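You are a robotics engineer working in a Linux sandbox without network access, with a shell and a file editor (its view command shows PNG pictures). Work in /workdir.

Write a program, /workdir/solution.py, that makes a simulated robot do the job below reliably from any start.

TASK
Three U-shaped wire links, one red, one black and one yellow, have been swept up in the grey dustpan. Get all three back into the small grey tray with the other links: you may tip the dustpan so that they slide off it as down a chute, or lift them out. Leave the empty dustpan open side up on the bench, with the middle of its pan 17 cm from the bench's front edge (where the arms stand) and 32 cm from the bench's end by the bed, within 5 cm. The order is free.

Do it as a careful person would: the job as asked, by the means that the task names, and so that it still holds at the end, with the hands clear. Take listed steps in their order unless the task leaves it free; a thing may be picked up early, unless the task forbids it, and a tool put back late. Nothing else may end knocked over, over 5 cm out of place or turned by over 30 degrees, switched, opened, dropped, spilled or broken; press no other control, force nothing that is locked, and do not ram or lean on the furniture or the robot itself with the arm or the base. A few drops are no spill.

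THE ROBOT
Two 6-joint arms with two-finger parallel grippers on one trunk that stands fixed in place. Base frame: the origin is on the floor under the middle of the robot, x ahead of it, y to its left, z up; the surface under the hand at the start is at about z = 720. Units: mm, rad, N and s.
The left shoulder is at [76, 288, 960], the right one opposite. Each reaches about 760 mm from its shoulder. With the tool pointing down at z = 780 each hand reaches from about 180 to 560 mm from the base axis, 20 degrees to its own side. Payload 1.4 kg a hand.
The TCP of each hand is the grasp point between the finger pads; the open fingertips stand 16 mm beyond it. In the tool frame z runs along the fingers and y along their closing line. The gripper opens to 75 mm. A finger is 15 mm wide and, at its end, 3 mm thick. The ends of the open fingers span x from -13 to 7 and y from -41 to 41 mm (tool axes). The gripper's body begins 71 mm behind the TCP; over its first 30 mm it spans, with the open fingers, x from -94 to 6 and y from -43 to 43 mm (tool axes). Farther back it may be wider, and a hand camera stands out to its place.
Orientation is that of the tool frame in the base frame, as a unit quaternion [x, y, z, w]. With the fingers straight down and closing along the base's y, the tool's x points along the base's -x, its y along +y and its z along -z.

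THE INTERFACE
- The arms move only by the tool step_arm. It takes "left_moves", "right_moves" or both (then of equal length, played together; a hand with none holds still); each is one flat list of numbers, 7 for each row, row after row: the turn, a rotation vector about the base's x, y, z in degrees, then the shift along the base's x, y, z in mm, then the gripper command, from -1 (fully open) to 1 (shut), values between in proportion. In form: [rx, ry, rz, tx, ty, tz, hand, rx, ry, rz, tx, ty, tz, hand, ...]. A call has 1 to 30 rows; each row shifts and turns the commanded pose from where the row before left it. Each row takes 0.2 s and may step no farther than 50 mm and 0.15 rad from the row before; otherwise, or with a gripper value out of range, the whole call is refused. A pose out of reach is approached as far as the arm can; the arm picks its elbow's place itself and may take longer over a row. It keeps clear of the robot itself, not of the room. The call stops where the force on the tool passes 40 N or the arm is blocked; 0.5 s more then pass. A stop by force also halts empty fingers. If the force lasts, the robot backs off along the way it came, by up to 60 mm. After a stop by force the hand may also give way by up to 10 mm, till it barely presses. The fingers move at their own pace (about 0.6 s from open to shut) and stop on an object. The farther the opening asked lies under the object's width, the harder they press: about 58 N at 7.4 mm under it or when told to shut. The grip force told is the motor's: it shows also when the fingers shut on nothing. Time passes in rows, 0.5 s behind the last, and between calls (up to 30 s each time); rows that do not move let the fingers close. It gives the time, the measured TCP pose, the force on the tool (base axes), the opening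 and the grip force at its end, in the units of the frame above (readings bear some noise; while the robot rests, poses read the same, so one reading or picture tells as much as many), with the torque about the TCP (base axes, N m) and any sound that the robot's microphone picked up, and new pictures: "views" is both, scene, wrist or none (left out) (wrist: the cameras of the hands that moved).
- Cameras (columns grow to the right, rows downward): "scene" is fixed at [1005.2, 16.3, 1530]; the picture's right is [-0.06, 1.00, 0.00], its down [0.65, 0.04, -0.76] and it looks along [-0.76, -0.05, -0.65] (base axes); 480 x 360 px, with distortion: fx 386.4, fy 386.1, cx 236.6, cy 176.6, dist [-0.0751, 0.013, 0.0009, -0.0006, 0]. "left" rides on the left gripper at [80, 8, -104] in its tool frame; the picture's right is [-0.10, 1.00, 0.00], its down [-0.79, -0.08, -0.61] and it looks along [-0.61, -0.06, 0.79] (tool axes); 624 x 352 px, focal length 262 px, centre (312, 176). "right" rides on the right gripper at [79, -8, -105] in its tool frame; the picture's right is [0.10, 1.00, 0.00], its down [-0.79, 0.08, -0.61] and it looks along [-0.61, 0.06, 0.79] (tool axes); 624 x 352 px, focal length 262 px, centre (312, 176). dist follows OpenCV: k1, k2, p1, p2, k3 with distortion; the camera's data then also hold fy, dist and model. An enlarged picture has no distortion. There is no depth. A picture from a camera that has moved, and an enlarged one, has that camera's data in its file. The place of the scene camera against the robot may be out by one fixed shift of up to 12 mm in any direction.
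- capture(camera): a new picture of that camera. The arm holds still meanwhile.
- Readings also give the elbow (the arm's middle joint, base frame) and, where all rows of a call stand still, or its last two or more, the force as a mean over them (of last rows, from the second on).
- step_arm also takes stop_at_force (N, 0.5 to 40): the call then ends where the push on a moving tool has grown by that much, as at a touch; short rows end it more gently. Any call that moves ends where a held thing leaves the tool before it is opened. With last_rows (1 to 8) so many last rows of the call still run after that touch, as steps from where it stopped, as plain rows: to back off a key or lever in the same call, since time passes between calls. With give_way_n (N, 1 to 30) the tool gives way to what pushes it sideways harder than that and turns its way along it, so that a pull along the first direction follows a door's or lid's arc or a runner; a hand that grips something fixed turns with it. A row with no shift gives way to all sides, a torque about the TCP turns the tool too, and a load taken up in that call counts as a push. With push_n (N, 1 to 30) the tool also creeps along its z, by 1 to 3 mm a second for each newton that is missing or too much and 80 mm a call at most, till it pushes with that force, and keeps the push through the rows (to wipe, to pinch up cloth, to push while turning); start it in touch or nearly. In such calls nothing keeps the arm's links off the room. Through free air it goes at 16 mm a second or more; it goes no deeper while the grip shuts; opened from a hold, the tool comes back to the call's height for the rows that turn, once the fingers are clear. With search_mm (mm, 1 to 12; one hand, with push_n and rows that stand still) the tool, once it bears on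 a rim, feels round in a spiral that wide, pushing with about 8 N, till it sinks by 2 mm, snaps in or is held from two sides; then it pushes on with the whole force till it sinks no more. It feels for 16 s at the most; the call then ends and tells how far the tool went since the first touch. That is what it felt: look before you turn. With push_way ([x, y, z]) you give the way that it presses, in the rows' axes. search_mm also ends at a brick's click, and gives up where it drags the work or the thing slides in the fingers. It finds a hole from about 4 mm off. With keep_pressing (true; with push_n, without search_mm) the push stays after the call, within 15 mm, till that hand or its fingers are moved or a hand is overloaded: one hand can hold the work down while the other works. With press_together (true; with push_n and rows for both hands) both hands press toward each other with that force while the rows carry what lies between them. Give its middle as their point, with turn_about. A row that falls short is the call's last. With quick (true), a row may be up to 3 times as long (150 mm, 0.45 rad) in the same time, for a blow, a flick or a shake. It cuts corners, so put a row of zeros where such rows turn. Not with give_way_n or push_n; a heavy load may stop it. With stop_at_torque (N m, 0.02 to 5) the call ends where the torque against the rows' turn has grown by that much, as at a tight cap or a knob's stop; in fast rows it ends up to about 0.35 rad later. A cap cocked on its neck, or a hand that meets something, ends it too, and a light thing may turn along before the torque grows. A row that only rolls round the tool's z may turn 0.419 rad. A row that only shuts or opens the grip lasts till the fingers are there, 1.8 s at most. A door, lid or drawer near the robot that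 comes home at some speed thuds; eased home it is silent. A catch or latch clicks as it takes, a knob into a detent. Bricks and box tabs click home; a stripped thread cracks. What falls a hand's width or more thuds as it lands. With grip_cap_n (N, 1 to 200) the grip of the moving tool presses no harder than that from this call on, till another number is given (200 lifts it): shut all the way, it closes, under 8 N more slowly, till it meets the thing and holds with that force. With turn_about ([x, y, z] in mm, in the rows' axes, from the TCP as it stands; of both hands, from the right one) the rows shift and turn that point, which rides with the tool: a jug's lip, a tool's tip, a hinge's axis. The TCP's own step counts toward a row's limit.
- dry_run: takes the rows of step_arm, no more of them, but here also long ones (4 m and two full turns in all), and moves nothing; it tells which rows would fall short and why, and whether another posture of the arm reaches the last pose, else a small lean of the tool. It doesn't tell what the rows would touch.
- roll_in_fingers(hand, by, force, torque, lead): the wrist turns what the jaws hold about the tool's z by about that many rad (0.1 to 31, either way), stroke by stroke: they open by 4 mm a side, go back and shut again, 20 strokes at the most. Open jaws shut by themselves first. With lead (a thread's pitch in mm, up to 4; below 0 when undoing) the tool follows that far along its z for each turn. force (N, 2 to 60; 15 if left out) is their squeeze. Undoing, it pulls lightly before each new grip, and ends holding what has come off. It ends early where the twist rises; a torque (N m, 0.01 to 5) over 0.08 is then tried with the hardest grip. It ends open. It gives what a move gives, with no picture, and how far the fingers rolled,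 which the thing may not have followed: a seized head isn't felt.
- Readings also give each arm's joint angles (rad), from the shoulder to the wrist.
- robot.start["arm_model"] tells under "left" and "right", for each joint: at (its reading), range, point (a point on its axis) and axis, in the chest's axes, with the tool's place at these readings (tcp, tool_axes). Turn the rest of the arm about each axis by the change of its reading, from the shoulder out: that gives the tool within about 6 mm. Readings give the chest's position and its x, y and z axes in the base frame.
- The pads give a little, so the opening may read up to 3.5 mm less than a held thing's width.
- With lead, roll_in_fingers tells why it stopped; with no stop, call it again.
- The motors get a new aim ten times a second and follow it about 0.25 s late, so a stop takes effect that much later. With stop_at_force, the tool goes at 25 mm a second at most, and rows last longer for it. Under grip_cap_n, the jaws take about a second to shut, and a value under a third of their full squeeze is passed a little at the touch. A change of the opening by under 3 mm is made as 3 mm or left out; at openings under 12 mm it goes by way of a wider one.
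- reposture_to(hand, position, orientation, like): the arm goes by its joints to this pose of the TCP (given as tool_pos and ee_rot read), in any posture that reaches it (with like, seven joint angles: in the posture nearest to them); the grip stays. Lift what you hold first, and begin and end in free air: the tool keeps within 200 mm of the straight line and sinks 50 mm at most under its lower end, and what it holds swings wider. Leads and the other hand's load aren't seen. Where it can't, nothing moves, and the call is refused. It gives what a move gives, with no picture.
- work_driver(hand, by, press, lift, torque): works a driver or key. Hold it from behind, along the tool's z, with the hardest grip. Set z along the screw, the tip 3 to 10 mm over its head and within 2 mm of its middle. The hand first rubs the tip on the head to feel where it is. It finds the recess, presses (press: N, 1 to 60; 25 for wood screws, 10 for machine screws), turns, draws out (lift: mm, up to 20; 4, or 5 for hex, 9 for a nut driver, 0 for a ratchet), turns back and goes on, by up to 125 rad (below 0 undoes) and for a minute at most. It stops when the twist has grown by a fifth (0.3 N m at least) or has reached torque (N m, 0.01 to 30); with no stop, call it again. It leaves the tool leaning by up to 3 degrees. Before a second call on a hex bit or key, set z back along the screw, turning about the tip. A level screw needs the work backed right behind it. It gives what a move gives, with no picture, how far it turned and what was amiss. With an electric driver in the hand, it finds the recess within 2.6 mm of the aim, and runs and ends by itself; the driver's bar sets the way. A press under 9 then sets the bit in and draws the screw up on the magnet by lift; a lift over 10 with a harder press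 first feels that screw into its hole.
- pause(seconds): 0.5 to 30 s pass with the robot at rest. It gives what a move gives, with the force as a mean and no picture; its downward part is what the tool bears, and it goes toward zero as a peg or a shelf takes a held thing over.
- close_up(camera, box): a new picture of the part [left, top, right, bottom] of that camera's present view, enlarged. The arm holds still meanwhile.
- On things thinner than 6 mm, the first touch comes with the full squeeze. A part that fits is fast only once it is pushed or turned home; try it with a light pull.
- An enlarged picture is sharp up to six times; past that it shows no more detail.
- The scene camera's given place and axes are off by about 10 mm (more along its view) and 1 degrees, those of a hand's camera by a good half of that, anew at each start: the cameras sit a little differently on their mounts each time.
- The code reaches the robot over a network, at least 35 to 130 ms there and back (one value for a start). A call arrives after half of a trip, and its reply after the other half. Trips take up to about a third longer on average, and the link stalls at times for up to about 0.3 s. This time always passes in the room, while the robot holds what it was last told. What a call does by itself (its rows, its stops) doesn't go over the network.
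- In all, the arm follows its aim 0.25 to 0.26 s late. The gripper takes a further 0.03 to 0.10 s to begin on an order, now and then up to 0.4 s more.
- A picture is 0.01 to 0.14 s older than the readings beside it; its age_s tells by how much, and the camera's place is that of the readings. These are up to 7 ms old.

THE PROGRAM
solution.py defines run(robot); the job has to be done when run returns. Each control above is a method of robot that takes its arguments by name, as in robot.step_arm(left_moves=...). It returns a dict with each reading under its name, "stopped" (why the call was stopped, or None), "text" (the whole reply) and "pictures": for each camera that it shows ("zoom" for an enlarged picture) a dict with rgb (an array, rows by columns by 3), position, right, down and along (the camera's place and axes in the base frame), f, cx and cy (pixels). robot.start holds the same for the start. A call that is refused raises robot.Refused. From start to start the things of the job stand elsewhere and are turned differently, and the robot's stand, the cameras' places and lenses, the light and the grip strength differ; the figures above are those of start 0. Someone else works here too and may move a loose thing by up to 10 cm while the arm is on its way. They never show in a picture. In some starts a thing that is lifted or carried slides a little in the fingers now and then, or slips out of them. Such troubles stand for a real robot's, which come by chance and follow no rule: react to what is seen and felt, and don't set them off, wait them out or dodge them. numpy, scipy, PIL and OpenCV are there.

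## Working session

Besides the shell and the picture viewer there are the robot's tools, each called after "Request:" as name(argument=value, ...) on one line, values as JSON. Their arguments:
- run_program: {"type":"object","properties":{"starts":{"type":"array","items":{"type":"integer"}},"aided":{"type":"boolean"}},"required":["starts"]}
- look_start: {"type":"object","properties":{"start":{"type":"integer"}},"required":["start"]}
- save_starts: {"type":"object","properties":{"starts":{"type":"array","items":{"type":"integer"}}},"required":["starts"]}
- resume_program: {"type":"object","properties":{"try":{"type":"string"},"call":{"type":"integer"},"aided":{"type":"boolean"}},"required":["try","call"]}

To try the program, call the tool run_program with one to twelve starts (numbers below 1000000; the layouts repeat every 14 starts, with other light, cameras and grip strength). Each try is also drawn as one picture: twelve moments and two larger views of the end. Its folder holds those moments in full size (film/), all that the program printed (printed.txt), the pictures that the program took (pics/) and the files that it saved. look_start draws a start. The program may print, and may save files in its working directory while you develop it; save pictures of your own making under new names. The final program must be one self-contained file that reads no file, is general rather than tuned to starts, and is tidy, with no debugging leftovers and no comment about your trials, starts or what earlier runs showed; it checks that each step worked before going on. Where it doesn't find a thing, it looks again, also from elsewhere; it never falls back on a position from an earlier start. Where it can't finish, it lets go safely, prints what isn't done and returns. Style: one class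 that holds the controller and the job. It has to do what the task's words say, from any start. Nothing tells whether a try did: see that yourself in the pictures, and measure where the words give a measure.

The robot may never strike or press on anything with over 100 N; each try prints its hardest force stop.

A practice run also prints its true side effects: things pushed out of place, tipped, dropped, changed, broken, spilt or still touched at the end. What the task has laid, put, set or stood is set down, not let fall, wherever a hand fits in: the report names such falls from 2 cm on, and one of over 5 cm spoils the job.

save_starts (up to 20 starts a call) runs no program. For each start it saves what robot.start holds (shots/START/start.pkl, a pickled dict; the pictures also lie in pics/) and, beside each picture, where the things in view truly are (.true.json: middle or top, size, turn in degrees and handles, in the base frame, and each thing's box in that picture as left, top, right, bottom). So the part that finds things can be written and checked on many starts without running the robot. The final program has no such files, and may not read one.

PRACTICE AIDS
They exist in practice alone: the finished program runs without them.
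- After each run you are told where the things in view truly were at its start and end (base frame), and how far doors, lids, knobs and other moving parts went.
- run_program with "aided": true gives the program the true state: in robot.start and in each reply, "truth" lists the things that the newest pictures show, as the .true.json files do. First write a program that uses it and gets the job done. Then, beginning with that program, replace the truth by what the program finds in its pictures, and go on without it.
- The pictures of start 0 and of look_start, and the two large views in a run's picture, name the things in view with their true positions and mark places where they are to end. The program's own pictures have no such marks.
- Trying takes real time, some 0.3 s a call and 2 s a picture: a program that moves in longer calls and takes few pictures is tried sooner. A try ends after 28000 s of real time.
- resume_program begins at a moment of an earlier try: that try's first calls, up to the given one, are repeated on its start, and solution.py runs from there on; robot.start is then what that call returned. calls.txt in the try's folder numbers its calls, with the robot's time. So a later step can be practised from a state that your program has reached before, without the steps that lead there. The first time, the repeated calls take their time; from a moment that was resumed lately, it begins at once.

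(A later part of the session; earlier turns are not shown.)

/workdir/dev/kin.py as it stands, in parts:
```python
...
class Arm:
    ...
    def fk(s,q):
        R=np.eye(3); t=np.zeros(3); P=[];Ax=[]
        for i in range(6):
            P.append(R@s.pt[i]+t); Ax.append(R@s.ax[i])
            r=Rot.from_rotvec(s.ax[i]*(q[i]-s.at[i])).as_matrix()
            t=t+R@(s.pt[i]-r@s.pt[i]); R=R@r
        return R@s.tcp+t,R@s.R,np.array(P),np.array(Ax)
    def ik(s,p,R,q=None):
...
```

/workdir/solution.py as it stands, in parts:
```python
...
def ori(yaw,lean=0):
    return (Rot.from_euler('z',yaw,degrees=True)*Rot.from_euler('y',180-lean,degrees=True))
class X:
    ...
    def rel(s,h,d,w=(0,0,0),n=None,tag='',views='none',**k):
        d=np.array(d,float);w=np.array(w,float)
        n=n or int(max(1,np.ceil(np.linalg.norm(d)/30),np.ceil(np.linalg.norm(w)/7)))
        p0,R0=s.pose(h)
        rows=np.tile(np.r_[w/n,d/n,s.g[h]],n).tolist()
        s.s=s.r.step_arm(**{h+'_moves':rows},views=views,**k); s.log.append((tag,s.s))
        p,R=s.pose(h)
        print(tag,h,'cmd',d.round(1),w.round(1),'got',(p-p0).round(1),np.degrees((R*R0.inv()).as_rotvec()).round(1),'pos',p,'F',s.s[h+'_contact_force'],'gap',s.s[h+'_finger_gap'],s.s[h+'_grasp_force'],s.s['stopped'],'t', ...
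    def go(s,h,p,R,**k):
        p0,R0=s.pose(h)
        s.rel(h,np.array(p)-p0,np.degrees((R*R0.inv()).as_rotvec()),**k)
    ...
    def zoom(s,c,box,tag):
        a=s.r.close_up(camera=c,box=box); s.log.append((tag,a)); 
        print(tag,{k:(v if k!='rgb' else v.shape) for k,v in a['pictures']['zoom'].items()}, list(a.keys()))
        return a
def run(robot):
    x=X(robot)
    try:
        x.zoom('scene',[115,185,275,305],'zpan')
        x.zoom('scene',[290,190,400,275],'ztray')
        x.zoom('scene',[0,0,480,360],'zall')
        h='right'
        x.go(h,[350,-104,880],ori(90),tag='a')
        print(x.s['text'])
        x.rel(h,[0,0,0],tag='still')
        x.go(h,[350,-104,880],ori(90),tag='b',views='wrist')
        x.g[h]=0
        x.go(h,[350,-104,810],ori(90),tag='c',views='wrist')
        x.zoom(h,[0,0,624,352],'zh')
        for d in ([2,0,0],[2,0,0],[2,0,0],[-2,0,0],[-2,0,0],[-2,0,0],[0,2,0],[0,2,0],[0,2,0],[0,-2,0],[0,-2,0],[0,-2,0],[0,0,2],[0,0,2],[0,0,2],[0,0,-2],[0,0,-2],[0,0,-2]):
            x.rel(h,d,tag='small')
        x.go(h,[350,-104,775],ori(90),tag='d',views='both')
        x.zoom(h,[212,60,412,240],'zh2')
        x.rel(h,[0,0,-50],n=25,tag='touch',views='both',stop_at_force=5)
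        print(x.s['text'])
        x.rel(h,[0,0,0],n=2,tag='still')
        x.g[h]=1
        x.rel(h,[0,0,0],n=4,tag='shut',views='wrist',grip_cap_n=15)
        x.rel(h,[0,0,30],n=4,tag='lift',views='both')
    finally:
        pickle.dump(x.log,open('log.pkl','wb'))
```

```bash
cd /workdir/runs/002_start0; ls . pics film; cut -c1-260 printed.txt | head -50; head -12 calls.txt | cut -c1-300
```

```text
.:
calls.txt
film
film.png
log.pkl
pics
printed.txt
solution.py

film:
00_0s.png
01_6s.png
02_6s.png
03_12s.png
04_18s.png
05_18s.png
06_22s.png
07_22s.png
08_27s.png
09_33s.png
10_33s.png
11_33s.png

pics:
000_left.json
000_left.png
000_right.json
000_right.png
000_scene.json
000_scene.png
001_zoom.json
001_zoom.png
002_zoom.json
002_zoom.png
003_zoom.json
003_zoom.png
006_right.json
006_right.png
007_right.json
007_right.png
009_zoom.json
009_zoom.png
030_right.json
030_right.png
030_scene.json
030_scene.png
031_zoom.json
031_zoom.png
032_right.json
032_right.png
032_scene.json
032_scene.png
034_right.json
034_right.png
035_right.json
035_right.png
035_scene.json
035_scene.png
zpan {'position': array([1005.2,   16.3, 1530. ]), 'right': array([-0.0625,  0.998 ,  0.    ]), 'down': array([ 0.6486,  0.0406, -0.7601]), 'along': array([-0.7586, -0.0475, -0.6498]), 'f': 1136.1, 'cx': 364.2, 'cy': -24.8, 'age_s': 0.022, 'rgb': (358, 480, 3)
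ztray {'position': array([1005.2,   16.3, 1530. ]), 'right': array([-0.0625,  0.998 ,  0.    ]), 'down': array([ 0.6486,  0.0406, -0.7601]), 'along': array([-0.7586, -0.0475, -0.6498]), 'f': 1596.2, 'cx': -214.6, 'cy': -55.6, 'age_s': 0.022, 'rgb': (358, 480, 
zall {'position': array([1005.2,   16.3, 1530. ]), 'right': array([-0.0625,  0.998 ,  0.    ]), 'down': array([ 0.6486,  0.0406, -0.7601]), 'along': array([-0.7586, -0.0475, -0.6498]), 'f': 366.9, 'cx': 236.0, 'cy': 176.0, 'age_s': 0.049, 'rgb': (358, 480, 3)}
a right cmd [-23.9 178.2 -59.9] [-0.6  0.1 90.1] got [-23.3 160.7 -53.1] [-0.5  0.5 82.9] pos [ 350.6 -121.5  886.8] F [0.8, -2.6, 0.6] gap 75.1 0.1 None t 3.4
time: 3.4
left_tool_pos: [326.1, 63.4, 941.1]
left_ee_rot: [0.003, 1.0, -0.003, -0.001]
left_contact_force: [-0.4, 1.0, 0.3]
left_wrist_torque: [0.03, 0.02, 0.01]
left_finger_gap: 75.1
left_grasp_force: 0.2
left_joint angles: [0.649, 0.464, 0.0, 1.405, 1.271, 1.566, 0.644]
left_elbow: [170.1, 216.1, 1196.0]
right_tool_pos: [350.6, -121.5, 886.8]
right_ee_rot: [-0.661, 0.75, 0.001, -0.003]
right_contact_force: [0.8, -2.6, 0.6]
right_wrist_torque: [0.01, 0.06, 0.0]
right_finger_gap: 75.1
right_grasp_force: 0.1
right_joint angles: [0.644, 0.431, 0.0, 1.674, 1.044, 1.571, -0.803]
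right_elbow: [164.0, -222.2, 1200.0]
right hand out of reach, approached as far as the arm can: row 13 (row 13: the arm would meet the other arm; short by 13.0 mm and 0.105 rad)
right joints allow a turn about the tool's z of: [0.0, -1.222]
chest position: [0.1, 0.0, 959.9]
chest axes: [[1.0, 0.0, 0.0], [0.0, 1.0, 0.0], [0.0, 0.0, 1.0]]
still right cmd [0. 0. 0.] [0. 0. 0.] got [ 0.   0.  -0.1] [ 0.  -0.   0.1] pos [ 350.6 -121.5  886.7] F [-0.6, -2.8, 0.1] gap 75.1 0.1 None t 4.2
b right cmd [-0.6 17.5 -6.7] [ 0.2 -0.3  7.1] got [0. 0. 0.] [0. 0. 0.] pos [ 350.6 -121.5  886.7] F [-0.1, -2.2, 0.8] gap 75.1 0.0 None t 5.0
c right cmd [ -0.6  17.5 -76.7] [ 0.2 -0.3  7.1] got [  0.9   9.  -11.2] [ 0.5 -0.8  1.6] pos [ 351.5 -112.5  875.5] F [1.0, -0.4, 2.0] gap 38.1 0.1 None t 6.3
zh {'position': array([ 350.5, -192.7,  980. ]), 'right': array([-1.    , -0.002 , -0.0078]), 'down': array([-0.0065,  0.7868,  0.6172]), 'along': array([ 0.0049,  0.6172, -0.7868]), 'f': 261.5, 'cx': 312.0, 'cy': 176.0, 'age_s': 0.038, 'rgb': (352, 624, 3)} [
small right cmd [2. 0. 0.] [0. 0. 0.] got [ 0.  -0.8 -0.7] [-0.1  0.1 -0. ] pos [ 351.5 -113.3  874.8] F [-2.5, -1.8, 0.3] gap 38.1 0.0 None t 7.2
small right cmd [2. 0. 0.] [0. 0. 0.] got [ 1.3 -0.4 -0.5] [-0.1  0.1  0.1] pos [ 352.8 -113.7  874.3] F [-3.2, -2.0, 0.2] gap 38.1 0.0 None t 8.0
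small right cmd [2. 0. 0.] [0. 0. 0.] got [ 1.9  0.7 -0.5] [0.1 0.1 0.2] pos [ 354.7 -113.   873.8] F [-3.3, -2.0, -1.5] gap 38.1 0.1 None t 8.8
small right cmd [-2.  0.  0.] [0. 0. 0.] got [0.2 0.3 0. ] [-0.  -0.2 -0. ] pos [ 354.9 -112.7  873.8] F [-1.0, -1.3, 0.9] gap 38.1 0.0 None t 9.7
small right cmd [-2.  0.  0.] [0. 0. 0.] got [-0.7  0.7 -0.1] [0. 0. 0.] pos [ 354.2 -112.   873.7] F [2.0, 1.0, 0.9] gap 38.1 0.0 None t 10.5
small right cmd [-2.  0.  0.] [0. 0. 0.] got [-0.2  0.3 -0.6] [ 0.1 -0.1  0.2] pos [ 354.  -111.7  873.1] F [3.0, 2.3, 0.2] gap 38.1 0.1 None t 11.3
small right cmd [0. 2. 0.] [0. 0. 0.] got [-0.5  0.1  0. ] [-0.1  0.1 -0.1] pos [ 353.5 -111.6  873.1] F [1.6, -0.1, 0.6] gap 38.1 0.0 None t 12.1
small right cmd [0. 2. 0.] [0. 0. 0.] got [0. 0. 0.] [0. 0. 0.] pos [ 353.5 -111.6  873.1] F [1.3, 0.1, -0.1] gap 38.1 0.0 None t 12.8
small right cmd [0. 2. 0.] [0. 0. 0.] got [0. 0. 0.] [0. 0. 0.] pos [ 353.5 -111.6  873.1] F [1.2, 0.1, -0.2] gap 38.1 0.0 None t 13.7
small right cmd [ 0. -2.  0.] [0. 0. 0.] got [ 0.1  0.  -0.6] [ 0.2 -0.2 -0.1] pos [ 353.6 -111.6  872.5] F [5.5, 3.5, 0.2] gap 38.1 0.1 None t 14.4
small right cmd [ 0. -2.  0.] [0. 0. 0.] got [ 0.  -0.5 -0.1] [-0.1  0.1 -0. ] pos [ 353.6 -112.1  872.4] F [2.7, 2.4, 0.2] gap 38.1 0.1 None t 15.2
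small right cmd [ 0. -2.  0.] [0. 0. 0.] got [ 0.1 -1.8 -0.4] [-0.1  0.1  0.2] pos [ 353.7 -113.9  872. ] F [3.6, 3.1, 0.5] gap 38.1 0.0 None t 16.1
small right cmd [0. 0. 2.] [0. 0. 0.] got [-0.4 -0.7  0.1] [-0.1  0.1  0.2] pos [ 353.3 -114.6  872.1] F [2.7, 3.0, -0.3] gap 38.1 0.0 None t 16.9
small right cmd [0. 0. 2.] [0. 0. 0.] got [-0.8 -0.9  0.4] [-0.2  0.3  0. ] pos [ 352.5 -115.5  872.5] F [1.9, 1.9, -1.2] gap 38.1 0.0 None t 17.7
small right cmd [0. 0. 2.] [0. 0. 0.] got [-1.5 -0.8  1.1] [-0.1  0.3  0. ] pos [ 351.  -116.3  873.6] F [2.1, 1.8, -1.8] gap 38.1 0.2 None t 18.5
small right cmd [ 0.  0. -2.] [0. 0. 0.] got [ 0.1  0.2 -0.2] [0. 0. 0.] pos [ 351.1 -116.1  873.4] F [1.9, 1.6, -0.9] gap 38.1 0.1 None t 19.3
small right cmd [ 0.  0. -2.] [0. 0. 0.] got [ 0.2  0.2 -0.3] [ 0.1 -0.1 -0. ] pos [ 351.3 -115.9  873.1] F [1.5, 0.9, 1.2] gap 38.1 0.1 None t 20.1
small right cmd [ 0.  0. -2.] [0. 0. 0.] got [ 0.4 -0.3 -0.2] [0. 0. 0.] pos [ 351.7 -116.2  872.9] F [2.4, 2.1, 0.6] gap 38.1 0.0 None t 20.9
d right cmd [ -1.7  12.2 -97.9] [ 0.1 -0.2  4.9] got [ 1.  1. -1.] [ 0.1 -0.3 -0. ] pos [ 352.7 -115.2  871.9] F [2.0, 1.1, 1.0] gap 38.1 0.0 None t 21.7
zh2 {'position': array([ 353.3, -194.8,  976.7]), 'right': array([-0.9999, -0.012 , -0.0027]), 'down': array([-0.0111,  0.7898,  0.6133]), 'along': array([-0.0053,  0.6133, -0.7898]), 'f': 511.5, 'cx': 312.0, 'cy': 226.8, 'age_s': 0.026, 'rgb': (352, 624, 3)} 
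touch right cmd [  0.   0. -50.] [0. 0. 0.] got [ 0.6  0.8 -1. ] [ 0.2 -0.3  0. ] pos [ 353.3 -114.4  870.9] F [1.5, 1.7, 2.0] gap 38.1 0.1 None t 27.3
1 0.1 s close_up
2 0.2 s close_up
3 0.2 s close_up
4 3.4 s step_arm
5 4.2 s step_arm
6 5.0 s step_arm
7 6.3 s step_arm
8 6.4 s close_up
9 7.2 s step_arm
10 8.0 s step_arm
11 8.8 s step_arm
12 9.7 s step_arm
```

```bash
cd /workdir/runs/002_start0/pics; python3 -c "
from PIL import Image
W=Image.new('RGB',(1248,720))
W.paste(Image.open('001_zoom.png'),(0,0));W.paste(Image.open('002_zoom.png'),(480,0))
W.paste(Image.open('030_right.png'),(0,360));W.paste(Image.open('031_zoom.png'),(624,360))
W.save('/tmp/v.png')"
```

```text
(no output)
```

View /tmp/v.png

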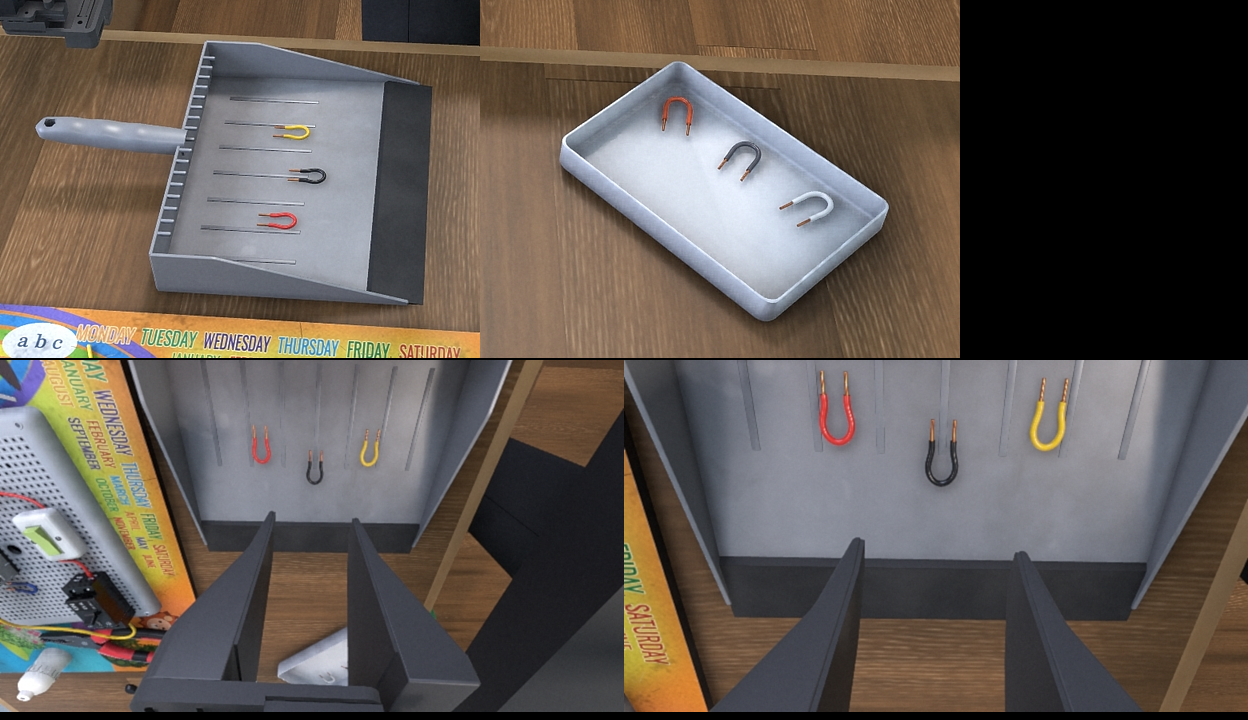

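```bash
cd /workdir; python3 - <<'E'
s=open('solution.py').read()
s=s[:s.index('def run(robot)')].replace("""        print(tag,{k:(v if k!='rgb' else v.shape) for k,v in a['pictures']['zoom'].items()}, list(a.keys()))\n""","")
s=s.replace("'t',s.s['time'])","'t',s.s['time'],[l for l in s.s['text'].split('\\n') if 'reach' in l])")
open('dev/xbase.py','w').write(s)
s+='''
def run(robot):
    x=X(robot)
    try:
        x.go('left',[250,300,1000],ori(0),tag='park')
        x.go('right',[250,-300,1000],ori(0),tag='park')
        T={t['name']:t for t in robot.start['truth']}
        for h,c,yaw,lean,park in (('right','black',90,0,[250,-300,1000]),('left','red',-90,20,[250,300,1000])):
            L=np.array(T[f'narrow {c} wire link']['centre'])
            R=ori(yaw,lean)
            x.g[h]=0
            x.go(h,L+[0,0,170],R,tag='a',views='wrist')
            x.go(h,L+[0,0,110],R,tag='b',views='wrist')
            x.go(h,L+[0,0,60],R,tag='c',views='wrist')
            for d in ([3,0,0],[3,0,0],[-3,0,0],[-3,0,0],[0,3,0],[0,3,0],[0,-3,0],[0,-3,0],[0,0,3],[0,0,3],[0,0,-3],[0,0,-3]):
                x.rel(h,d,tag='small')
            x.go(h,L+[0,0,40],R,tag='d',views='both')
            x.rel(h,[0,0,-50],n=25,tag='touch',views='both',stop_at_force=5)
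            x.rel(h,[0,0,0],n=2,tag='still')
            x.g[h]=1
            x.rel(h,[0,0,0],n=4,tag='shut',views='wrist',grip_cap_n=15)
            x.rel(h,[0,0,20],n=4,tag='lift',views='both')
            print([t for t in x.s['truth'] if c+' wire link' in t['name']])
            x.rel(h,[0,0,-15],n=4,tag='down')
            x.g[h]=0
            x.rel(h,[0,0,0],n=4,tag='open',views='wrist')
            x.rel(h,[0,0,150],tag='up')
            x.go(h,park,ori(0),tag='park')
    finally:
        pickle.dump(x.log,open('log.pkl','wb'))
'''
open('solution.py','w').write(s)
E
python3 -c "
import pickle
l=pickle.load(open('runs/002_start0/log.pkl','rb'))
print(type(l[0][1]['truth']), str(l[0][1]['truth'])[:300])"
```

```text
<class 'list'> [{'name': 'narrow red wire link', 'centre': [400.0, -124.0, 725.0], 'size': [33.0, 16.0, 3.0], 'yaw': -90.0, 'tilt': 0, 'foot_top_z': [723.0, 727.0]}, {'name': 'grey link tray', 'centre': [298.0, 233.0, 731.0], 'size': [170.0, 120.0, 22.0], 'yaw': -137.0, 'tilt': 0, 'foot_top_z': [720.0, 742.0]}, {'
```

Request:
run_program(starts=[0], aided=true)

```text
start 0: the program ran to its end; ended at 69 s after 50 calls; force stops 0; side effects: none; picture: runs/003_start0/film.png
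truly, at the start (base frame, mm): narrow red wire link middle [400.0, -124.0, 725.0], turned -90.0 degrees; grey link tray middle [298.0, 233.0, 731.0], turned -137.0 degrees; narrow black wire link middle [350.0, -104.0, 725.0], turned -90.0 degrees; narrow yellow wire link middle [300.0, -124.0, 725.0], turned -90.0 degrees; dustpan middle [350.0, -168.0, 752.0], turned 90.0 degrees; bench front top [300.0, 0.0, 720.0], turned -90.0 degrees; charging cable plug middle [458.0, 161.0, 723.0], turned -78.0 degrees; 8 cm straight yellow wire middle [570.0, -235.0, 732.0]; wide grey wire link middle [271.0, 252.0, 725.0], turned -35.0 degrees; breaker lever middle [588.0, 51.0, 779.0], turned to -22.0 degrees (shut -22.0, open 22.0); wide white wire link middle [309.0, 288.0, 725.0], turned -58.0 degrees; 8 cm gently bent dark blue wire middle [614.0, -231.0, 731.0]; large cross-head screwdriver middle [671.0, -384.0, 733.0], turned 2.0 degrees; green rocker switch middle [600.0, -41.0, 765.0], turned to -8.0 degrees (shut -8.0, open 8.0); yellow feed lead middle [626.0, 63.0, 780.0]; combination pliers middle [662.0, -280.0, 737.0], turned -7.0 degrees
truly, at the end (base frame, mm): narrow red wire link middle [400.0, -124.0, 725.0], turned -90.0 degrees; grey link tray middle [298.0, 233.0, 731.0], turned -137.0 degrees; narrow black wire link middle [358.0, -102.0, 725.0], turned -88.0 degrees; narrow yellow wire link middle [300.0, -124.0, 725.0], turned -90.0 degrees; dustpan middle [350.0, -168.0, 752.0], turned 90.0 degrees; bench front top [300.0, 0.0, 720.0], turned -90.0 degrees; wide grey wire link middle [271.0, 252.0, 725.0], turned -35.0 degrees; wide white wire link middle [309.0, 288.0, 725.0], turned -58.0 degrees; white charging cable middle [451.0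, 349.0, 749.0]; charging cable plug middle [458.0, 161.0, 723.0], turned -78.0 degrees; white charger middle [490.0, 469.0, 771.0], turned -77.0 degrees; black lamp cord middle [296.0, 601.0, 738.0]; empty blister pack middle [553.0, 342.0, 725.0], turned -28.0 degrees; power strip middle [478.0, 522.0, 735.0], turned -77.0 degrees; 8 cm straight yellow wire middle [570.0, -235.0, 732.0]
truly, parts that move: breaker lever turns from -22 (shut) to 22 (open) degrees: -22 at the start, -22 to -22 on the way, -22 at the end; green rocker switch turns from -8 (shut) to 8 (open) degrees: -8 at the start, -8 to -8 on the way, -8 at the end; combination pliers handle turns from 0 (shut) to 32 (open) degrees: 0 at the start, 0 to 0 on the way, 0 at the end
0.1] pos [ 397.3 -120.4  770.5] F [-8.5, 9.8, 0.4] gap 38.1 0.0 None t 49.8 []
small left cmd [0. 0. 3.] [0. 0. 0.] got [ 0.1 -0.3  2.1] [ 0.2 -0.  -0. ] pos [ 397.4 -120.7  772.6] F [-8.4, 9.5, 1.0] gap 38.1 0.0 None t 50.7 []
small left cmd [0. 0. 3.] [0. 0. 0.] got [ 0.4 -0.5  1.6] [-0.2 -0.1 -0.1] pos [ 397.8 -121.2  774.2] F [0.2, -1.4, -1.3] gap 38.1 0.0 None t 51.6 []
small left cmd [ 0.  0. -3.] [0. 0. 0.] got [-0.4 -0.3 -0.1] [0. 0. 0.] pos [ 397.4 -121.5  774.1] F [2.4, -1.4, -0.1] gap 38.1 0.1 None t 52.4 []
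small left cmd [ 0.  0. -3.] [0. 0. 0.] got [ 0.3 -0.4 -0.1] [-0.1 -0.1  0.1] pos [ 397.7 -121.9  774. ] F [0.9, -2.4, 0.4] gap 38.1 0.0 None t 53.2 []
d left cmd [ 2.3 -2.1 -9. ] [-1.1 -0.9  0.3] got [  1.2  -0.6 -11.7] [-0.9 -0.6  0. ] pos [ 398.9 -122.5  762.3] F [1.8, -1.8, 0.1] gap 38.1 0.0 None t 54.0 []
touch left cmd [  0.   0. -50.] [0. 0. 0.] got [0.7 0.  0. ] [-0.1 -0.1  0.1] pos [ 399.6 -122.5  762.3] F [0.5, -0.7, -0.7] gap 38.1 0.0 stopped in row 3 (left hand): the force on the tool changed by as much as was asked; the commanded pose now lies on the row's line, as far along as the tool got t 55.1 []
still left cmd [0. 0. 0.] [0. 0. 0.] got [0. 0. 0.] [0. 0. 0.] pos [ 399.6 -122.5  762.3] F [-0.1, -0.2, 0.3] gap 38.1 0.0 None t 56.1 []
shut left cmd [0. 0. 0.] [0. 0. 0.] got [-0.2 -0.1 -0.3] [0. 0. 0.] pos [ 399.4 -122.6  762. ] F [1.1, -2.5, 0.4] gap 0.0 12.4 None t 59.5 []
lift left cmd [ 0.  0. 20.] [0. 0. 0.] got [-3.2  4.7  7.9] [1.1 0.9 0.1] pos [ 396.2 -117.9  769.9] F [0.0, -0.3, -2.1] gap 0.0 11.9 None t 60.9 []
[{'name': 'narrow red wire link', 'centre': [400.0, -124.0, 725.0], 'size': [33.0, 16.0, 3.0], 'yaw': -90.0, 'tilt': 0, 'foot_top_z': [723.0, 727.0]}]
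down left cmd [  0.   0. -15.] [0. 0. 0.] got [ 3.2 -4.4 -1.3] [-1. -1.  0.] pos [ 399.4 -122.3  768.6] F [0.0, -0.4, 0.7] gap 0.0 12.2 None t 62.3 []
open left cmd [0. 0. 0.] [0. 0. 0.] got [-0.4  0.9 -1.2] [ 0.   0.1 -0.1] pos [ 399.  -121.4  767.4] F [1.5, -4.0, 0.7] gap 38.1 0.1 None t 64.1 []
up left cmd [  0.   0. 150.] [0. 0. 0.] got [ -0.2  -1.6 118.3] [-0.4 -0.9  0.2] pos [ 398.8 -123.   885.7] F [-2.9, 3.8, -0.3] gap 38.1 0.1 None t 65.5 ["left hand out of reach, approached as far as the arm can: row 4 (row 4: the arm can't take that pose from this posture; short by 8.0 mm and 0.0 rad)"]
park left cmd [-148.8  423.   114.3] [15.5 16.2 89.1] got [-145.   422.3  106.7] [14.7 17.  89.4] pos [253.8 299.3 992.4] F [3.5, -0.4, 1.8] gap 38.1 0.0 None t 69.3 []
```

```bash
cd /workdir/runs/003_start0; cut -c1-330 printed.txt | head -41; ls pics | grep png
```

```text
park left cmd [-76.5 237.   59. ] [ 0.3 -0.   0.3] got [-73.4 236.4  58.9] [ 0.7 -0.2  0.7] pos [253.1 299.4 999.9] F [3.9, -0.9, 0.8] gap 75.1 0.0 None t 2.4 []
park right cmd [-124.   -17.6   60.1] [-0.3  0.5  0.1] got [-122.6  -16.8   59.6] [-0.1  0.2 -0.1] pos [ 251.4 -299.2  999.5] F [2.8, 1.1, 1.6] gap 75.1 0.2 None t 4.0 []
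a right cmd [  98.6  195.2 -104.5] [-0.4 -0.  90.2] got [  95.6  192.3 -103.1] [-0.6  0.1 89.7] pos [ 347.  -106.9  896.4] F [-4.9, -4.8, 0.5] gap 38.1 0.1 None t 7.2 []
b right cmd [  3.    2.9 -61.4] [0.2 0.1 0.5] got [  7.5   6.7 -57.8] [ 0.4 -0.4  0.5] pos [ 354.5 -100.2  838.6] F [0.5, 0.2, 1.4] gap 38.1 0.0 None t 8.4 []
c right cmd [ -4.5  -3.8 -53.6] [-0.2  0.5 -0. ] got [ -5.9  -4.6 -54.9] [-0.2  0.3  0.1] pos [ 348.6 -104.8  783.7] F [-4.8, -3.0, 1.6] gap 38.1 0.0 None t 9.6 []
small right cmd [3. 0. 0.] [0. 0. 0.] got [ 1.3  0.3 -0.5] [-0.2  0.2  0.2] pos [ 349.9 -104.5  783.2] F [-1.8, -1.7, 1.7] gap 38.1 0.1 None t 10.4 []
small right cmd [3. 0. 0.] [0. 0. 0.] got [ 2.3 -0.1 -0.2] [ 0.1 -0.1  0.2] pos [ 352.2 -104.6  783. ] F [-4.2, -2.3, 0.9] gap 38.1 0.0 None t 11.1 []
small right cmd [-3.  0.  0.] [0. 0. 0.] got [0.  0.5 0.2] [ 0.1 -0.1  0. ] pos [ 352.2 -104.1  783.2] F [0.0, 0.1, 0.2] gap 38.1 0.0 None t 11.9 []
small right cmd [-3.  0.  0.] [0. 0. 0.] got [-2.6 -0.3 -0.9] [-0.2  0.2  0.2] pos [ 349.6 -104.4  782.3] F [1.5, 1.3, 0.4] gap 38.1 0.1 None t 12.7 []
small right cmd [0. 3. 0.] [0. 0. 0.] got [-0.7  0.2 -0.3] [-0.1  0.1 -0. ] pos [ 348.9 -104.2  782. ] F [-3.2, -3.4, 1.6] gap 38.1 0.0 None t 13.5 []
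small right cmd [0. 3. 0.] [0. 0. 0.] got [-0.4  2.7  0.7] [ 0.2 -0.2  0. ] pos [ 348.5 -101.5  782.7] F [-2.3, -1.6, 0.7] gap 38.1 0.1 None t 14.3 []
small right cmd [ 0. -3.  0.] [0. 0. 0.] got [ 1.1 -0.3  0.1] [ 0.1 -0.1  0. ] pos [ 349.6 -101.8  782.8] F [1.1, 1.5, 0.3] gap 38.1 0.2 None t 15.1 []
small right cmd [ 0. -3.  0.] [0. 0. 0.] got [-1.2 -2.4 -0.7] [-0.2  0.2 -0.2] pos [ 348.4 -104.2  782.1] F [2.3, 2.7, -1.2] gap 38.1 0.0 None t 15.9 []
small right cmd [0. 0. 3.] [0. 0. 0.] got [-0.8 -0.2  0. ] [-0.1  0.1  0.1] pos [ 347.6 -104.4  782.1] F [2.8, 1.4, -1.7] gap 38.1 0.0 None t 16.7 []
small right cmd [0. 0. 3.] [0. 0. 0.] got [-1.2 -1.1  1. ] [-0.2  0.3 -0. ] pos [ 346.4 -105.5  783.1] F [1.7, 1.2, -2.6] gap 38.1 0.0 None t 17.5 []
small right cmd [ 0.  0. -3.] [0. 0. 0.] got [ 0.   0.  -0.5] [-0.1 -0.1  0. ] pos [ 346.4 -105.5  782.6] F [1.7, 1.9, 0.5] gap 38.1 0.0 None t 18.2 []
small right cmd [ 0.  0. -3.] [0. 0. 0.] got [ 1.1  0.7 -1. ] [ 0.2 -0.2 -0.1] pos [ 347.5 -104.8  781.6] F [0.8, 1.4, 0.7] gap 38.1 0.2 None t 19.0 []
d right cmd [  2.5   0.8 -16.6] [ 0.4 -0.2 -0.4] got [  4.7   2.1 -12.6] [ 0.7 -0.6  0. ] pos [ 352.2 -102.7  769. ] F [-0.4, 0.5, 1.7] gap 38.1 0.0 None t 19.8 []
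touch right cmd [  0.   0. -50.] [0. 0. 0.] got [  0.2   0.6 -27.4] [ 0.1 -0.1 -0. ] pos [ 352.4 -102.1  741.6] F [1.4, 1.2, 0.4] gap 38.1 0.0 stopped in row 17 (right hand): the force on the tool changed by as much as was asked; the commanded pose now lies on the row's line, as far along as the tool got t 23.9 []
still right cmd [0. 0. 0.] [0. 0. 0.] got [-0.3 -0.1  0. ] [0. 0. 0.] pos [ 352.1 -102.2  741.6] F [1.9, 1.9, -0.2] gap 38.1 0.0 None t 24.9 []
shut right cmd [0. 0. 0.] [0. 0. 0.] got [-0.3 -0.5 -0.2] [-0.2 -0.  -0. ] pos [ 351.8 -102.7  741.4] F [-0.4, 0.9, 0.4] gap 11.9 18.3 None t 28.1 []
lift right cmd [ 0.  0. 20.] [0. 0. 0.] got [-4.4 -4.4 15.7] [-0.7  1.1 -0. ] pos [ 347.4 -107.1  757.1] F [0.1, 0.8, -2.0] gap 11.9 18.8 None t 29.4 []
[{'name': 'narrow black wire link', 'centre': [353.0, -106.0, 741.0], 'size': [33.0, 16.0, 3.0], 'yaw': -88.0, 'tilt': 1, 'foot_top_z': [739.0, 742.0]}]
down right cmd [  0.   0. -15.] [0. 0. 0.] got [ 4.5  3.8 -6.4] [ 0.9 -1.2 -0.1] pos [ 351.9 -103.3  750.7] F [-0.9, -0.4, 0.9] gap 11.9 19.3 None t 30.8 []
open right cmd [0. 0. 0.] [0. 0. 0.] got [ 0.4  0.2 -0.4] [ 0.1 -0.1  0. ] pos [ 352.3 -103.1  750.3] F [-0.1, -0.1, 1.3] gap 37.0 0.1 None t 32.4 []
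up right cmd [  0.   0. 150.] [0. 0. 0.] got [ -1.9  -3.9 139.4] [-1.   1.3  0.1] pos [ 350.4 -107.   889.7] F [0.4, 0.1, -2.6] gap 37.0 0.1 None t 34.0 []
park right cmd [-100.4 -193.   110.3] [ -0.1  -0.9 -90.4] got [-101.2 -188.6  113.4] [ -0.6  -1.5 -89.8] pos [ 249.2 -295.6 1003.1] F [0.2, 1.2, -2.8] gap 37.0 0.2 None t 37.2 []
a left cmd [ 147.1 -423.3 -104.6] [-15.8 -15.4 -89.4] got [ 145.3 -415.7  -92.4] [-15.4 -16.6 -87.3] pos [ 398.2 -116.4  907.2] F [-1.1, 2.7, 1.3] gap 38.1 0.1 None t 41.0 ["left hand out of reach, approached as far as the arm can: row 16 (row 16: the arm can't take that pose from this posture; short by 11.0 mm and 0.035 rad)"]
b left cmd [  1.8  -7.6 -72.2] [ 0.6  0.7 -2.2] got [  2.3  -6.5 -69.4] [ 0.9  0.7 -2.1] pos [ 400.5 -122.9  837.8] F [0.0, -0.4, 2.4] gap 38.1 0.1 None t 42.2 []
c left cmd [ -0.5  -1.1 -52.8] [-0.3 -0.  -0.1] got [  0.6  -1.8 -56.2] [-0.   0.3 -0.1] pos [ 401.1 -124.7  781.6] F [3.9, -3.5, 1.3] gap 38.1 0.0 None t 43.2 []
small left cmd [3. 0. 0.] [0. 0. 0.] got [-0.6  1.7 -4.5] [ 0.5  0.3 -0.1] pos [ 400.5 -123.   777.1] F [-4.6, 4.0, 0.9] gap 38.1 0.1 None t 44.0 []
small left cmd [3. 0. 0.] [0. 0. 0.] got [ 2.9 -2.1 -0.4] [-0.  -0.  -0.1] pos [ 403.4 -125.1  776.7] F [-5.8, 5.4, 1.0] gap 38.1 0.1 None t 44.8 []
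small left cmd [-3.  0.  0.] [0. 0. 0.] got [-0.9 -0.2 -0.5] [-0.1 -0.1 -0.1] pos [ 402.5 -125.3  776.2] F [1.9, -1.8, 1.0] gap 38.1 0.0 None t 45.6 []
small left cmd [-3.  0.  0.] [0. 0. 0.] got [-4.5  3.6 -7.3] [ 0.7  0.7 -0.2] pos [ 398.  -121.7  768.9] F [3.7, -5.3, -0.5] gap 38.1 0.0 None t 46.4 []
small left cmd [0. 3. 0.] [0. 0. 0.] got [-1.2  2.9 -3.4] [0.2 0.1 0.1] pos [ 396.8 -118.8  765.5] F [3.9, -5.0, -1.0] gap 38.1 0.0 None t 47.2 []
small left cmd [0. 3. 0.] [0. 0. 0.] got [-1.6  3.4 -1.7] [0.2 0.2 0.1] pos [ 395.2 -115.4  763.8] F [5.4, -6.5, -0.5] gap 38.1 0.0 None t 48.0 []
small left cmd [ 0. -3.  0.] [0. 0. 0.] got [ 0.3 -1.5  1.6] [ 0.  -0.  -0.1] pos [ 395.5 -116.9  765.4] F [-1.4, 2.4, -0.5] gap 38.1 0.0 None t 48.8 []
small left cmd [ 0. -3.  0.] [0. 0. 0.] got [ 1.8 -3.5  5.1] [-0.6 -0.4 -0.1] pos [ 397.3 -120.4  770.5] F [-8.5, 9.8, 0.4] gap 38.1 0.0 None t 49.8 []
small left cmd [0. 0. 3.] [0. 0. 0.] got [ 0.1 -0.3  2.1] [ 0.2 -0.  -0. ] pos [ 397.4 -120.7  772.6] F [-8.4, 9.5, 1.0] gap 38.1 0.0 None t 50.7 []
small left cmd [0. 0. 3.] [0. 0. 0.] got [ 0.4 -0.5  1.6] [-0.2 -0.1 -0.1] pos [ 397.8 -121.2  774.2] F [0.2, -1.4, -1.3] gap 38.1 0.0 None t 51.6 []
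small left cmd [ 0.  0. -3.] [0. 0. 0.] got [-0.4 -0.3 -0.1] [0. 0. 0.] pos [ 397.4 -121.5  774.1] F [2.4, -1.4, -0.1] gap 38.1 0.1 None t 52.4 []
000_left.png
000_right.png
000_scene.png
003_right.png
005_right.png
006_right.png
021_right.png
021_scene.png
022_right.png
022_scene.png
024_right.png
025_right.png
025_scene.png
027_right.png
031_left.png
032_left.png
033_left.png
048_left.png
048_scene.png
049_left.png
049_scene.png
051_left.png
052_left.png
052_scene.png
054_left.png
```

```bash
cd /workdir/runs/003_start0/pics; python3 -c "
from PIL import Image
W=Image.new('RGB',(1248,1056))
for k,n in enumerate(['005_right','021_right','022_right','025_right','032_left','048_left']):
    W.paste(Image.open(n+'.png'),((k%2)*624,(k//2)*352))
W.save('/tmp/v.png')"
cd /workdir/dev; cat > an1.py <<'E'
import pickle,re,numpy as np
from kin import *
np.set_printoptions(suppress=True,linewidth=200,precision=2)
l=pickle.load(open('../runs/003_start0/log.pkl','rb'))
st=l[0][1]; A={h:Arm(st,h) for h in('left','right')}
cmd={h:[np.array(st[h+'_tool_pos']),Rot.from_quat(st[h+'_ee_rot'])] for h in A}
lines=[x for x in open('../runs/003_start0/printed.txt') if ' cmd ' in x]
for (tag,s),ln in zip(l[1:],lines):
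    h=ln.split()[1]
    d,w=[np.array(x.split(),float) for x in re.findall(r'\[([^\]]*)\]',ln)[:2]]
    cmd[h][0]=cmd[h][0]+d; cmd[h][1]=Rot.from_rotvec(np.radians(w))*cmd[h][1]
    q=np.array(s[h+'_joint angles'])[[0,1,3,4,5,6]]
    p,R,_,_=A[h].fk(q)
    qc=A[h].ik(cmd[h][0],cmd[h][1].as_matrix(),q)
    if h=='right' and tag in('still',): break
    print(tag,h,'fkerr',p-s[h+'_tool_pos'],'q',q,'lag mrad',None if qc is None else (1000*(qc-q)).round(0))
E
python3 an1.py
```

```text
park left fkerr [ 0.2  -0.49 -0.38] q [ 0.01 -0.13  1.87  1.4   1.58  0.01] lag mrad [ -8. -10.   7.   5.  -6. -13.]
park right fkerr [ 0.23 -0.04 -0.24] q [ 0.   -0.14  1.88  1.4   1.57  0.  ] lag mrad [ 0. -3. -0.  7.  3. -3.]
a right fkerr [0.3  0.05 0.29] q [ 0.69  0.42  1.64  1.07  1.57 -0.87] lag mrad [ 5.  9. -8. -0.  3. -7.]
b right fkerr [-0.17 -0.18 -0.41] q [ 0.69  0.53  1.73  0.87  1.57 -0.88] lag mrad [  3.   2.  16. -10.  -1.  -9.]
c right fkerr [ 0.14 -0.08  0.44] q [ 0.69  0.61  1.84  0.68  1.57 -0.88] lag mrad [ 1. 11. -0.  1. -3. -9.]
small right fkerr [ 0.01 -0.49 -0.29] q [ 0.69  0.62  1.83  0.69  1.57 -0.89] lag mrad [-2.  9. -4.  1. -3. -9.]
small right fkerr [0.41 0.22 0.22] q [ 0.69  0.63  1.82  0.69  1.57 -0.89] lag mrad [-4. 12. -7.  5. -3. -7.]
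small right fkerr [0.12 0.01 0.02] q [ 0.69  0.63  1.82  0.69  1.57 -0.89] lag mrad [ 0.  5.  5. -0. -3. -4.]
small right fkerr [-0.17 -0.27 -0.3 ] q [ 0.69  0.63  1.83  0.69  1.57 -0.89] lag mrad [ 1. -2. 10. -6. -3.  1.]
small right fkerr [-0.13 -0.   -0.33] q [ 0.69  0.63  1.83  0.69  1.57 -0.89] lag mrad [ 5.  3.  0. -1. -3.  4.]
small right fkerr [0.66 0.11 0.17] q [ 0.7   0.63  1.82  0.69  1.57 -0.88] lag mrad [ 6. 10. -5.  3. -3.  5.]
small right fkerr [-0.19 -0.36 -0.34] q [ 0.7   0.63  1.83  0.69  1.57 -0.88] lag mrad [ 2.  4.  3.  1. -3.  0.]
small right fkerr [ 0.33  0.11 -0.1 ] q [ 0.69  0.63  1.83  0.69  1.57 -0.88] lag mrad [-1. -2. 10. -6. -3. -6.]
small right fkerr [-0.04 -0.21 -0.38] q [ 0.7   0.63  1.83  0.69  1.57 -0.88] lag mrad [-2. -9.  6.  2. -3. -6.]
small right fkerr [-0.03 -0.56 -0.46] q [ 0.69  0.62  1.83  0.7   1.57 -0.88] lag mrad [ -1. -13.   3.   2.  -3.  -6.]
small right fkerr [-0.08 -0.16 -0.42] q [ 0.7   0.62  1.83  0.7   1.57 -0.88] lag mrad [-2. -7.  4. -3. -3. -6.]
small right fkerr [ 0.37 -0.01  0.13] q [ 0.69  0.62  1.83  0.69  1.57 -0.88] lag mrad [-1.  0.  5. -4. -3. -6.]
d right fkerr [-0.02 -0.57 -0.31] q [ 0.69  0.66  1.84  0.64  1.57 -0.89] lag mrad [  1.   9.   9. -10.  -2.   2.]
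touch right fkerr [-0.09 -0.55 -0.19] q [ 0.69  0.73  1.85  0.55  1.57 -0.89] lag mrad [ -1.  74.   8. -71.  -4.   1.]
```

View /tmp/v.png

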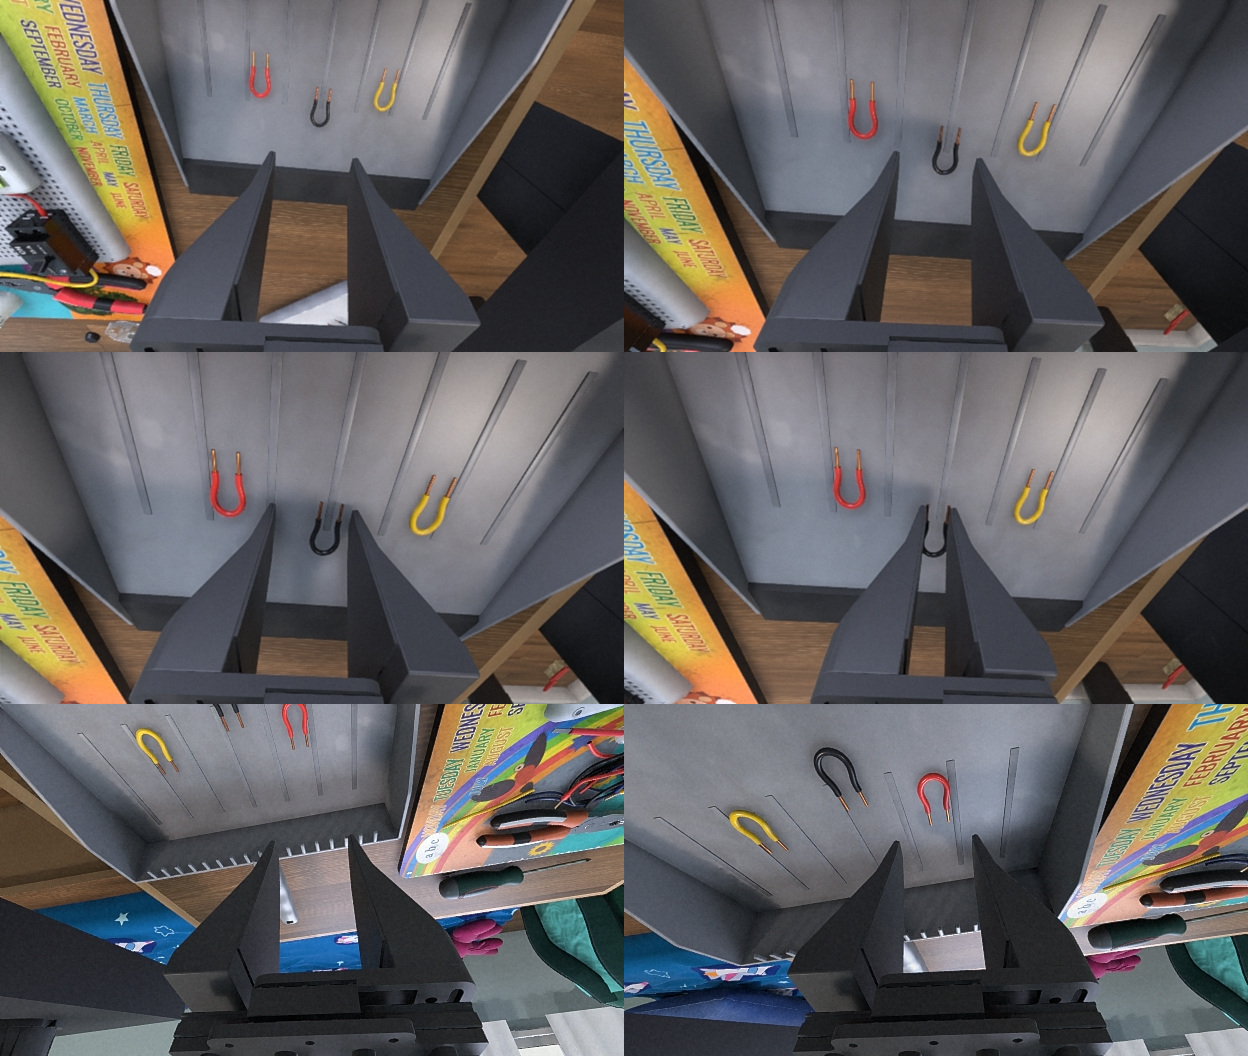

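```bash
cd /workdir; cat > dev/ctl.py <<'E'
import numpy as np, pickle, cv2
from scipy.spatial.transform import Rotation
JOINTS=[0,1,3,4,5,6]
LAG=np.array([4,11,9,7,3,8])*1e-3
def rot(v): return cv2.Rodrigues(np.asarray(v,float))[0]
def rotvec(R): return Rotation.from_matrix(R).as_rotvec()
def ori(yaw,lean=0):
    return rot([0,0,np.radians(yaw)])@rot([0,np.radians(180-lean),0])
class X:
    def __init__(s,robot):
        s.r=robot; s.s=robot.start; s.log=[('start',robot.start,None)]; s.g={'left':-1,'right':-1}
        s.cmd={h:s.pose(h) for h in s.g}; s.rec=[]
        c=np.array(s.s['chest position']); A=np.array(s.s['chest axes']).T; s.m={}
        for h in s.g:
            m=s.s['arm_model'][h]
            s.m[h]=dict(at=np.array(m['at'])[JOINTS],rng=np.array(m['range'])[JOINTS],pt=np.array(m['point'])[JOINTS]@A.T+c,ax=np.array(m['axis'])[JOINTS]@A.T,tcp=A@np.array(m['tcp'])+c,R=A@np.array(m['tool_axes']).T)
    def pose(s,h): return np.array(s.s[h+'_tool_pos']),Rotation.from_quat(s.s[h+'_ee_rot']).as_matrix()
    def q(s,h): return np.array(s.s[h+'_joint angles'])[JOINTS]
    def fk(s,h,q):
        m=s.m[h];R=np.eye(3); t=np.zeros(3); P=[];Ax=[]
        for pt,ax,a in zip(m['pt'],m['ax'],q-m['at']):
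            P.append(R@pt+t); Ax.append(R@ax); r=rot(ax*a)
            t=t+R@(pt-r@pt); R=R@r
        return R@m['tcp']+t,R@m['R'],np.array(P),np.array(Ax)
    def ik(s,h,p,R,q):
        m=s.m[h]
        for it in range(60):
            p0,R0,P,Ax=s.fk(h,q)
            e=np.r_[p-p0,200*rotvec(R@R0.T)]
            if np.linalg.norm(e)<0.05: return q
            J=np.r_[np.cross(Ax,p0-P).T,200*Ax.T]
            dq=np.linalg.solve(J.T@J+25*np.eye(6),J.T@e)
            q=np.clip(q+dq*min(1,0.4/np.abs(dq).max()),m['rng'][:,0],m['rng'][:,1])
        return None
    def go(s,h,p,R,tag='',views='none',step=25,**k):
        p=np.array(p,float); p0,R0=s.pose(h); q0=s.ik(h,p0,R0,s.q(h)); w=rotvec(R@R0.T)
        lag=s.ik(h,*s.cmd[h],q0)-q0
        n=int(min(29,np.ceil(max(np.linalg.norm(p-p0)/step,np.linalg.norm(w)/0.09))+2))
        rows=[];q=q0; held=q0.copy(); sg=np.zeros(6)
        for u in np.arange(1,n+1)/n:
            u=0.4*u+0.6*(0.5-0.5*np.cos(np.pi*u))
            q=s.ik(h,p0+u*(p-p0),rot(u*w)@R0,q)
            if q is None: print('unreach',tag,p); return False
            mv=np.abs(q-held)>0.0015
            sg[mv]=np.sign(q-held)[mv]; lag[mv]=(sg*LAG)[mv]; held[mv]=q[mv]
            rows.append(s.fk(h,q+lag)[:2])
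        out=[];c=s.cmd[h]
        for r in rows:
            out+=list(np.degrees(rotvec(r[1]@c[1].T)))+list(r[0]-c[0])+[s.g[h]]; c=r
        s.cmd[h]=c
        s.s=s.r.step_arm(**{h+'_moves':[float(v) for v in out]},views=views,**k); s.log.append((tag,s.s,h))
        p1,R1=s.pose(h); q1=s.ik(h,p1,R1,s.q(h))
        s.rec.append((h,q0,q,lag,sg,q1,p1-p))
        print(tag,h,p.round(0),'err',(p1-p).round(1),'lag',(1000*(q+lag-q1)).round(0),'sg',sg,s.s['stopped'],[l for l in s.s['text'].split('\n') if 'reach' in l])
        return True
    def zoom(s,c,box,tag):
        a=s.r.close_up(camera=c,box=[int(b) for b in box]); s.log.append((tag,a,c)); return a
    def cap(s,c,tag):
        a=s.r.capture(camera=c); s.log.append((tag,a,c)); return a
E
cp dev/ctl.py solution.py; cat >> solution.py <<'E'
def run(robot):
    np.set_printoptions(suppress=True,linewidth=200)
    x=X(robot)
    try:
        T={t['name']:t for t in robot.start['truth']}
        park={'left':[250,320,1000],'right':[250,-320,1000]}
        for h in park: x.go(h,park[h],ori(0),tag='park')
        a=x.cap('scene','scene')
        T.update({t['name']:t for t in a['truth']})
        for n in ('dustpan','grey link tray'):
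            b=np.array([t for t in a['truth'] if t['name']==n][0]['box'])+[-12,-12,12,12]
            x.zoom('scene',np.clip(b,0,[480,360,480,360]),'z'+n)
        tr=np.array(T['grey link tray']['centre'],float);tr[2]=724
        Ls={c:np.array(T[f'narrow {c} wire link']['centre']) for c in('red','black','yellow')}
        h='right'; x.g[h]=0
        x.go(h,Ls['black']+[0,-40,190],ori(90),tag='panhigh',views='wrist')
        x.go(h,Ls['black']+[0,0,110],ori(90),tag='pan',views='wrist')
        x.go(h,Ls['red']+[0,0,50],ori(90),tag='pan',views='wrist')
        x.go(h,Ls['yellow']+[0,0,50],ori(90),tag='pan',views='wrist')
        x.go(h,Ls['yellow']+[3,-2,47],ori(90),tag='small')
        x.go(h,Ls['yellow']+[-2,3,44],ori(90),tag='small')
        x.go(h,Ls['yellow']+[-2,3,50],ori(90),tag='small')
        x.g[h]=0.65
        x.go(h,Ls['black']+[0,70,55],ori(90),tag='lip',views='wrist')
        d=tr[:2]-[60,-300]; az=np.degrees(np.arctan2(d[1],d[0])); r=np.hypot(*d)
        lean=np.clip((r-470)/4,0,35)
        u=d/r
        R=rot(np.radians(lean)*np.array([u[1],-u[0],0]))@ori(az-90)
        x.go(h,Ls['black']+[0,70,110],ori(90),tag='up')
        x.go(h,Ls['black']+[0,70,110],ori(az-90),tag='turn')
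        if x.go(h,tr+[0,0,65],R,tag='tray',views='both'):
            x.go(h,tr+[-5,-4,60],R,tag='small')
            x.go(h,tr+[0,0,55],R,tag='small')
        x.g[h]=-1
        x.go(h,Ls['black']+[0,0,170],ori(0),tag='back')
        hd=np.array(T['dustpan']['handles'][0])
        x.go(h,hd+[0,0,130],ori(90),tag='handle',views='wrist')
        x.go(h,hd+[0,0,50],ori(90),tag='handle',views='wrist')
        x.go(h,park[h],ori(0),tag='park')
        h='left'; x.g[h]=0.65
        x.go(h,tr+[30,0,170],ori(0),tag='trayhigh',views='wrist')
        x.go(h,tr+[0,0,55],ori(-60),tag='tray',views='wrist')
        x.g[h]=0
        x.go(h,Ls['yellow']+[0,80,110],ori(-90),tag='pan',views='wrist')
        x.go(h,Ls['yellow']+[0,70,50],ori(-90),tag='pan',views='wrist')
        x.go(h,Ls['yellow']+[0,0,50],ori(-90,10),tag='pan',views='wrist')
        x.go(h,Ls['yellow']+[0,80,110],ori(-90),tag='up')
        x.go(h,park[h],ori(0),tag='park')
    finally:
        pickle.dump((x.log,x.rec),open('log.pkl','wb'))
E
```

```text
(no output)
```

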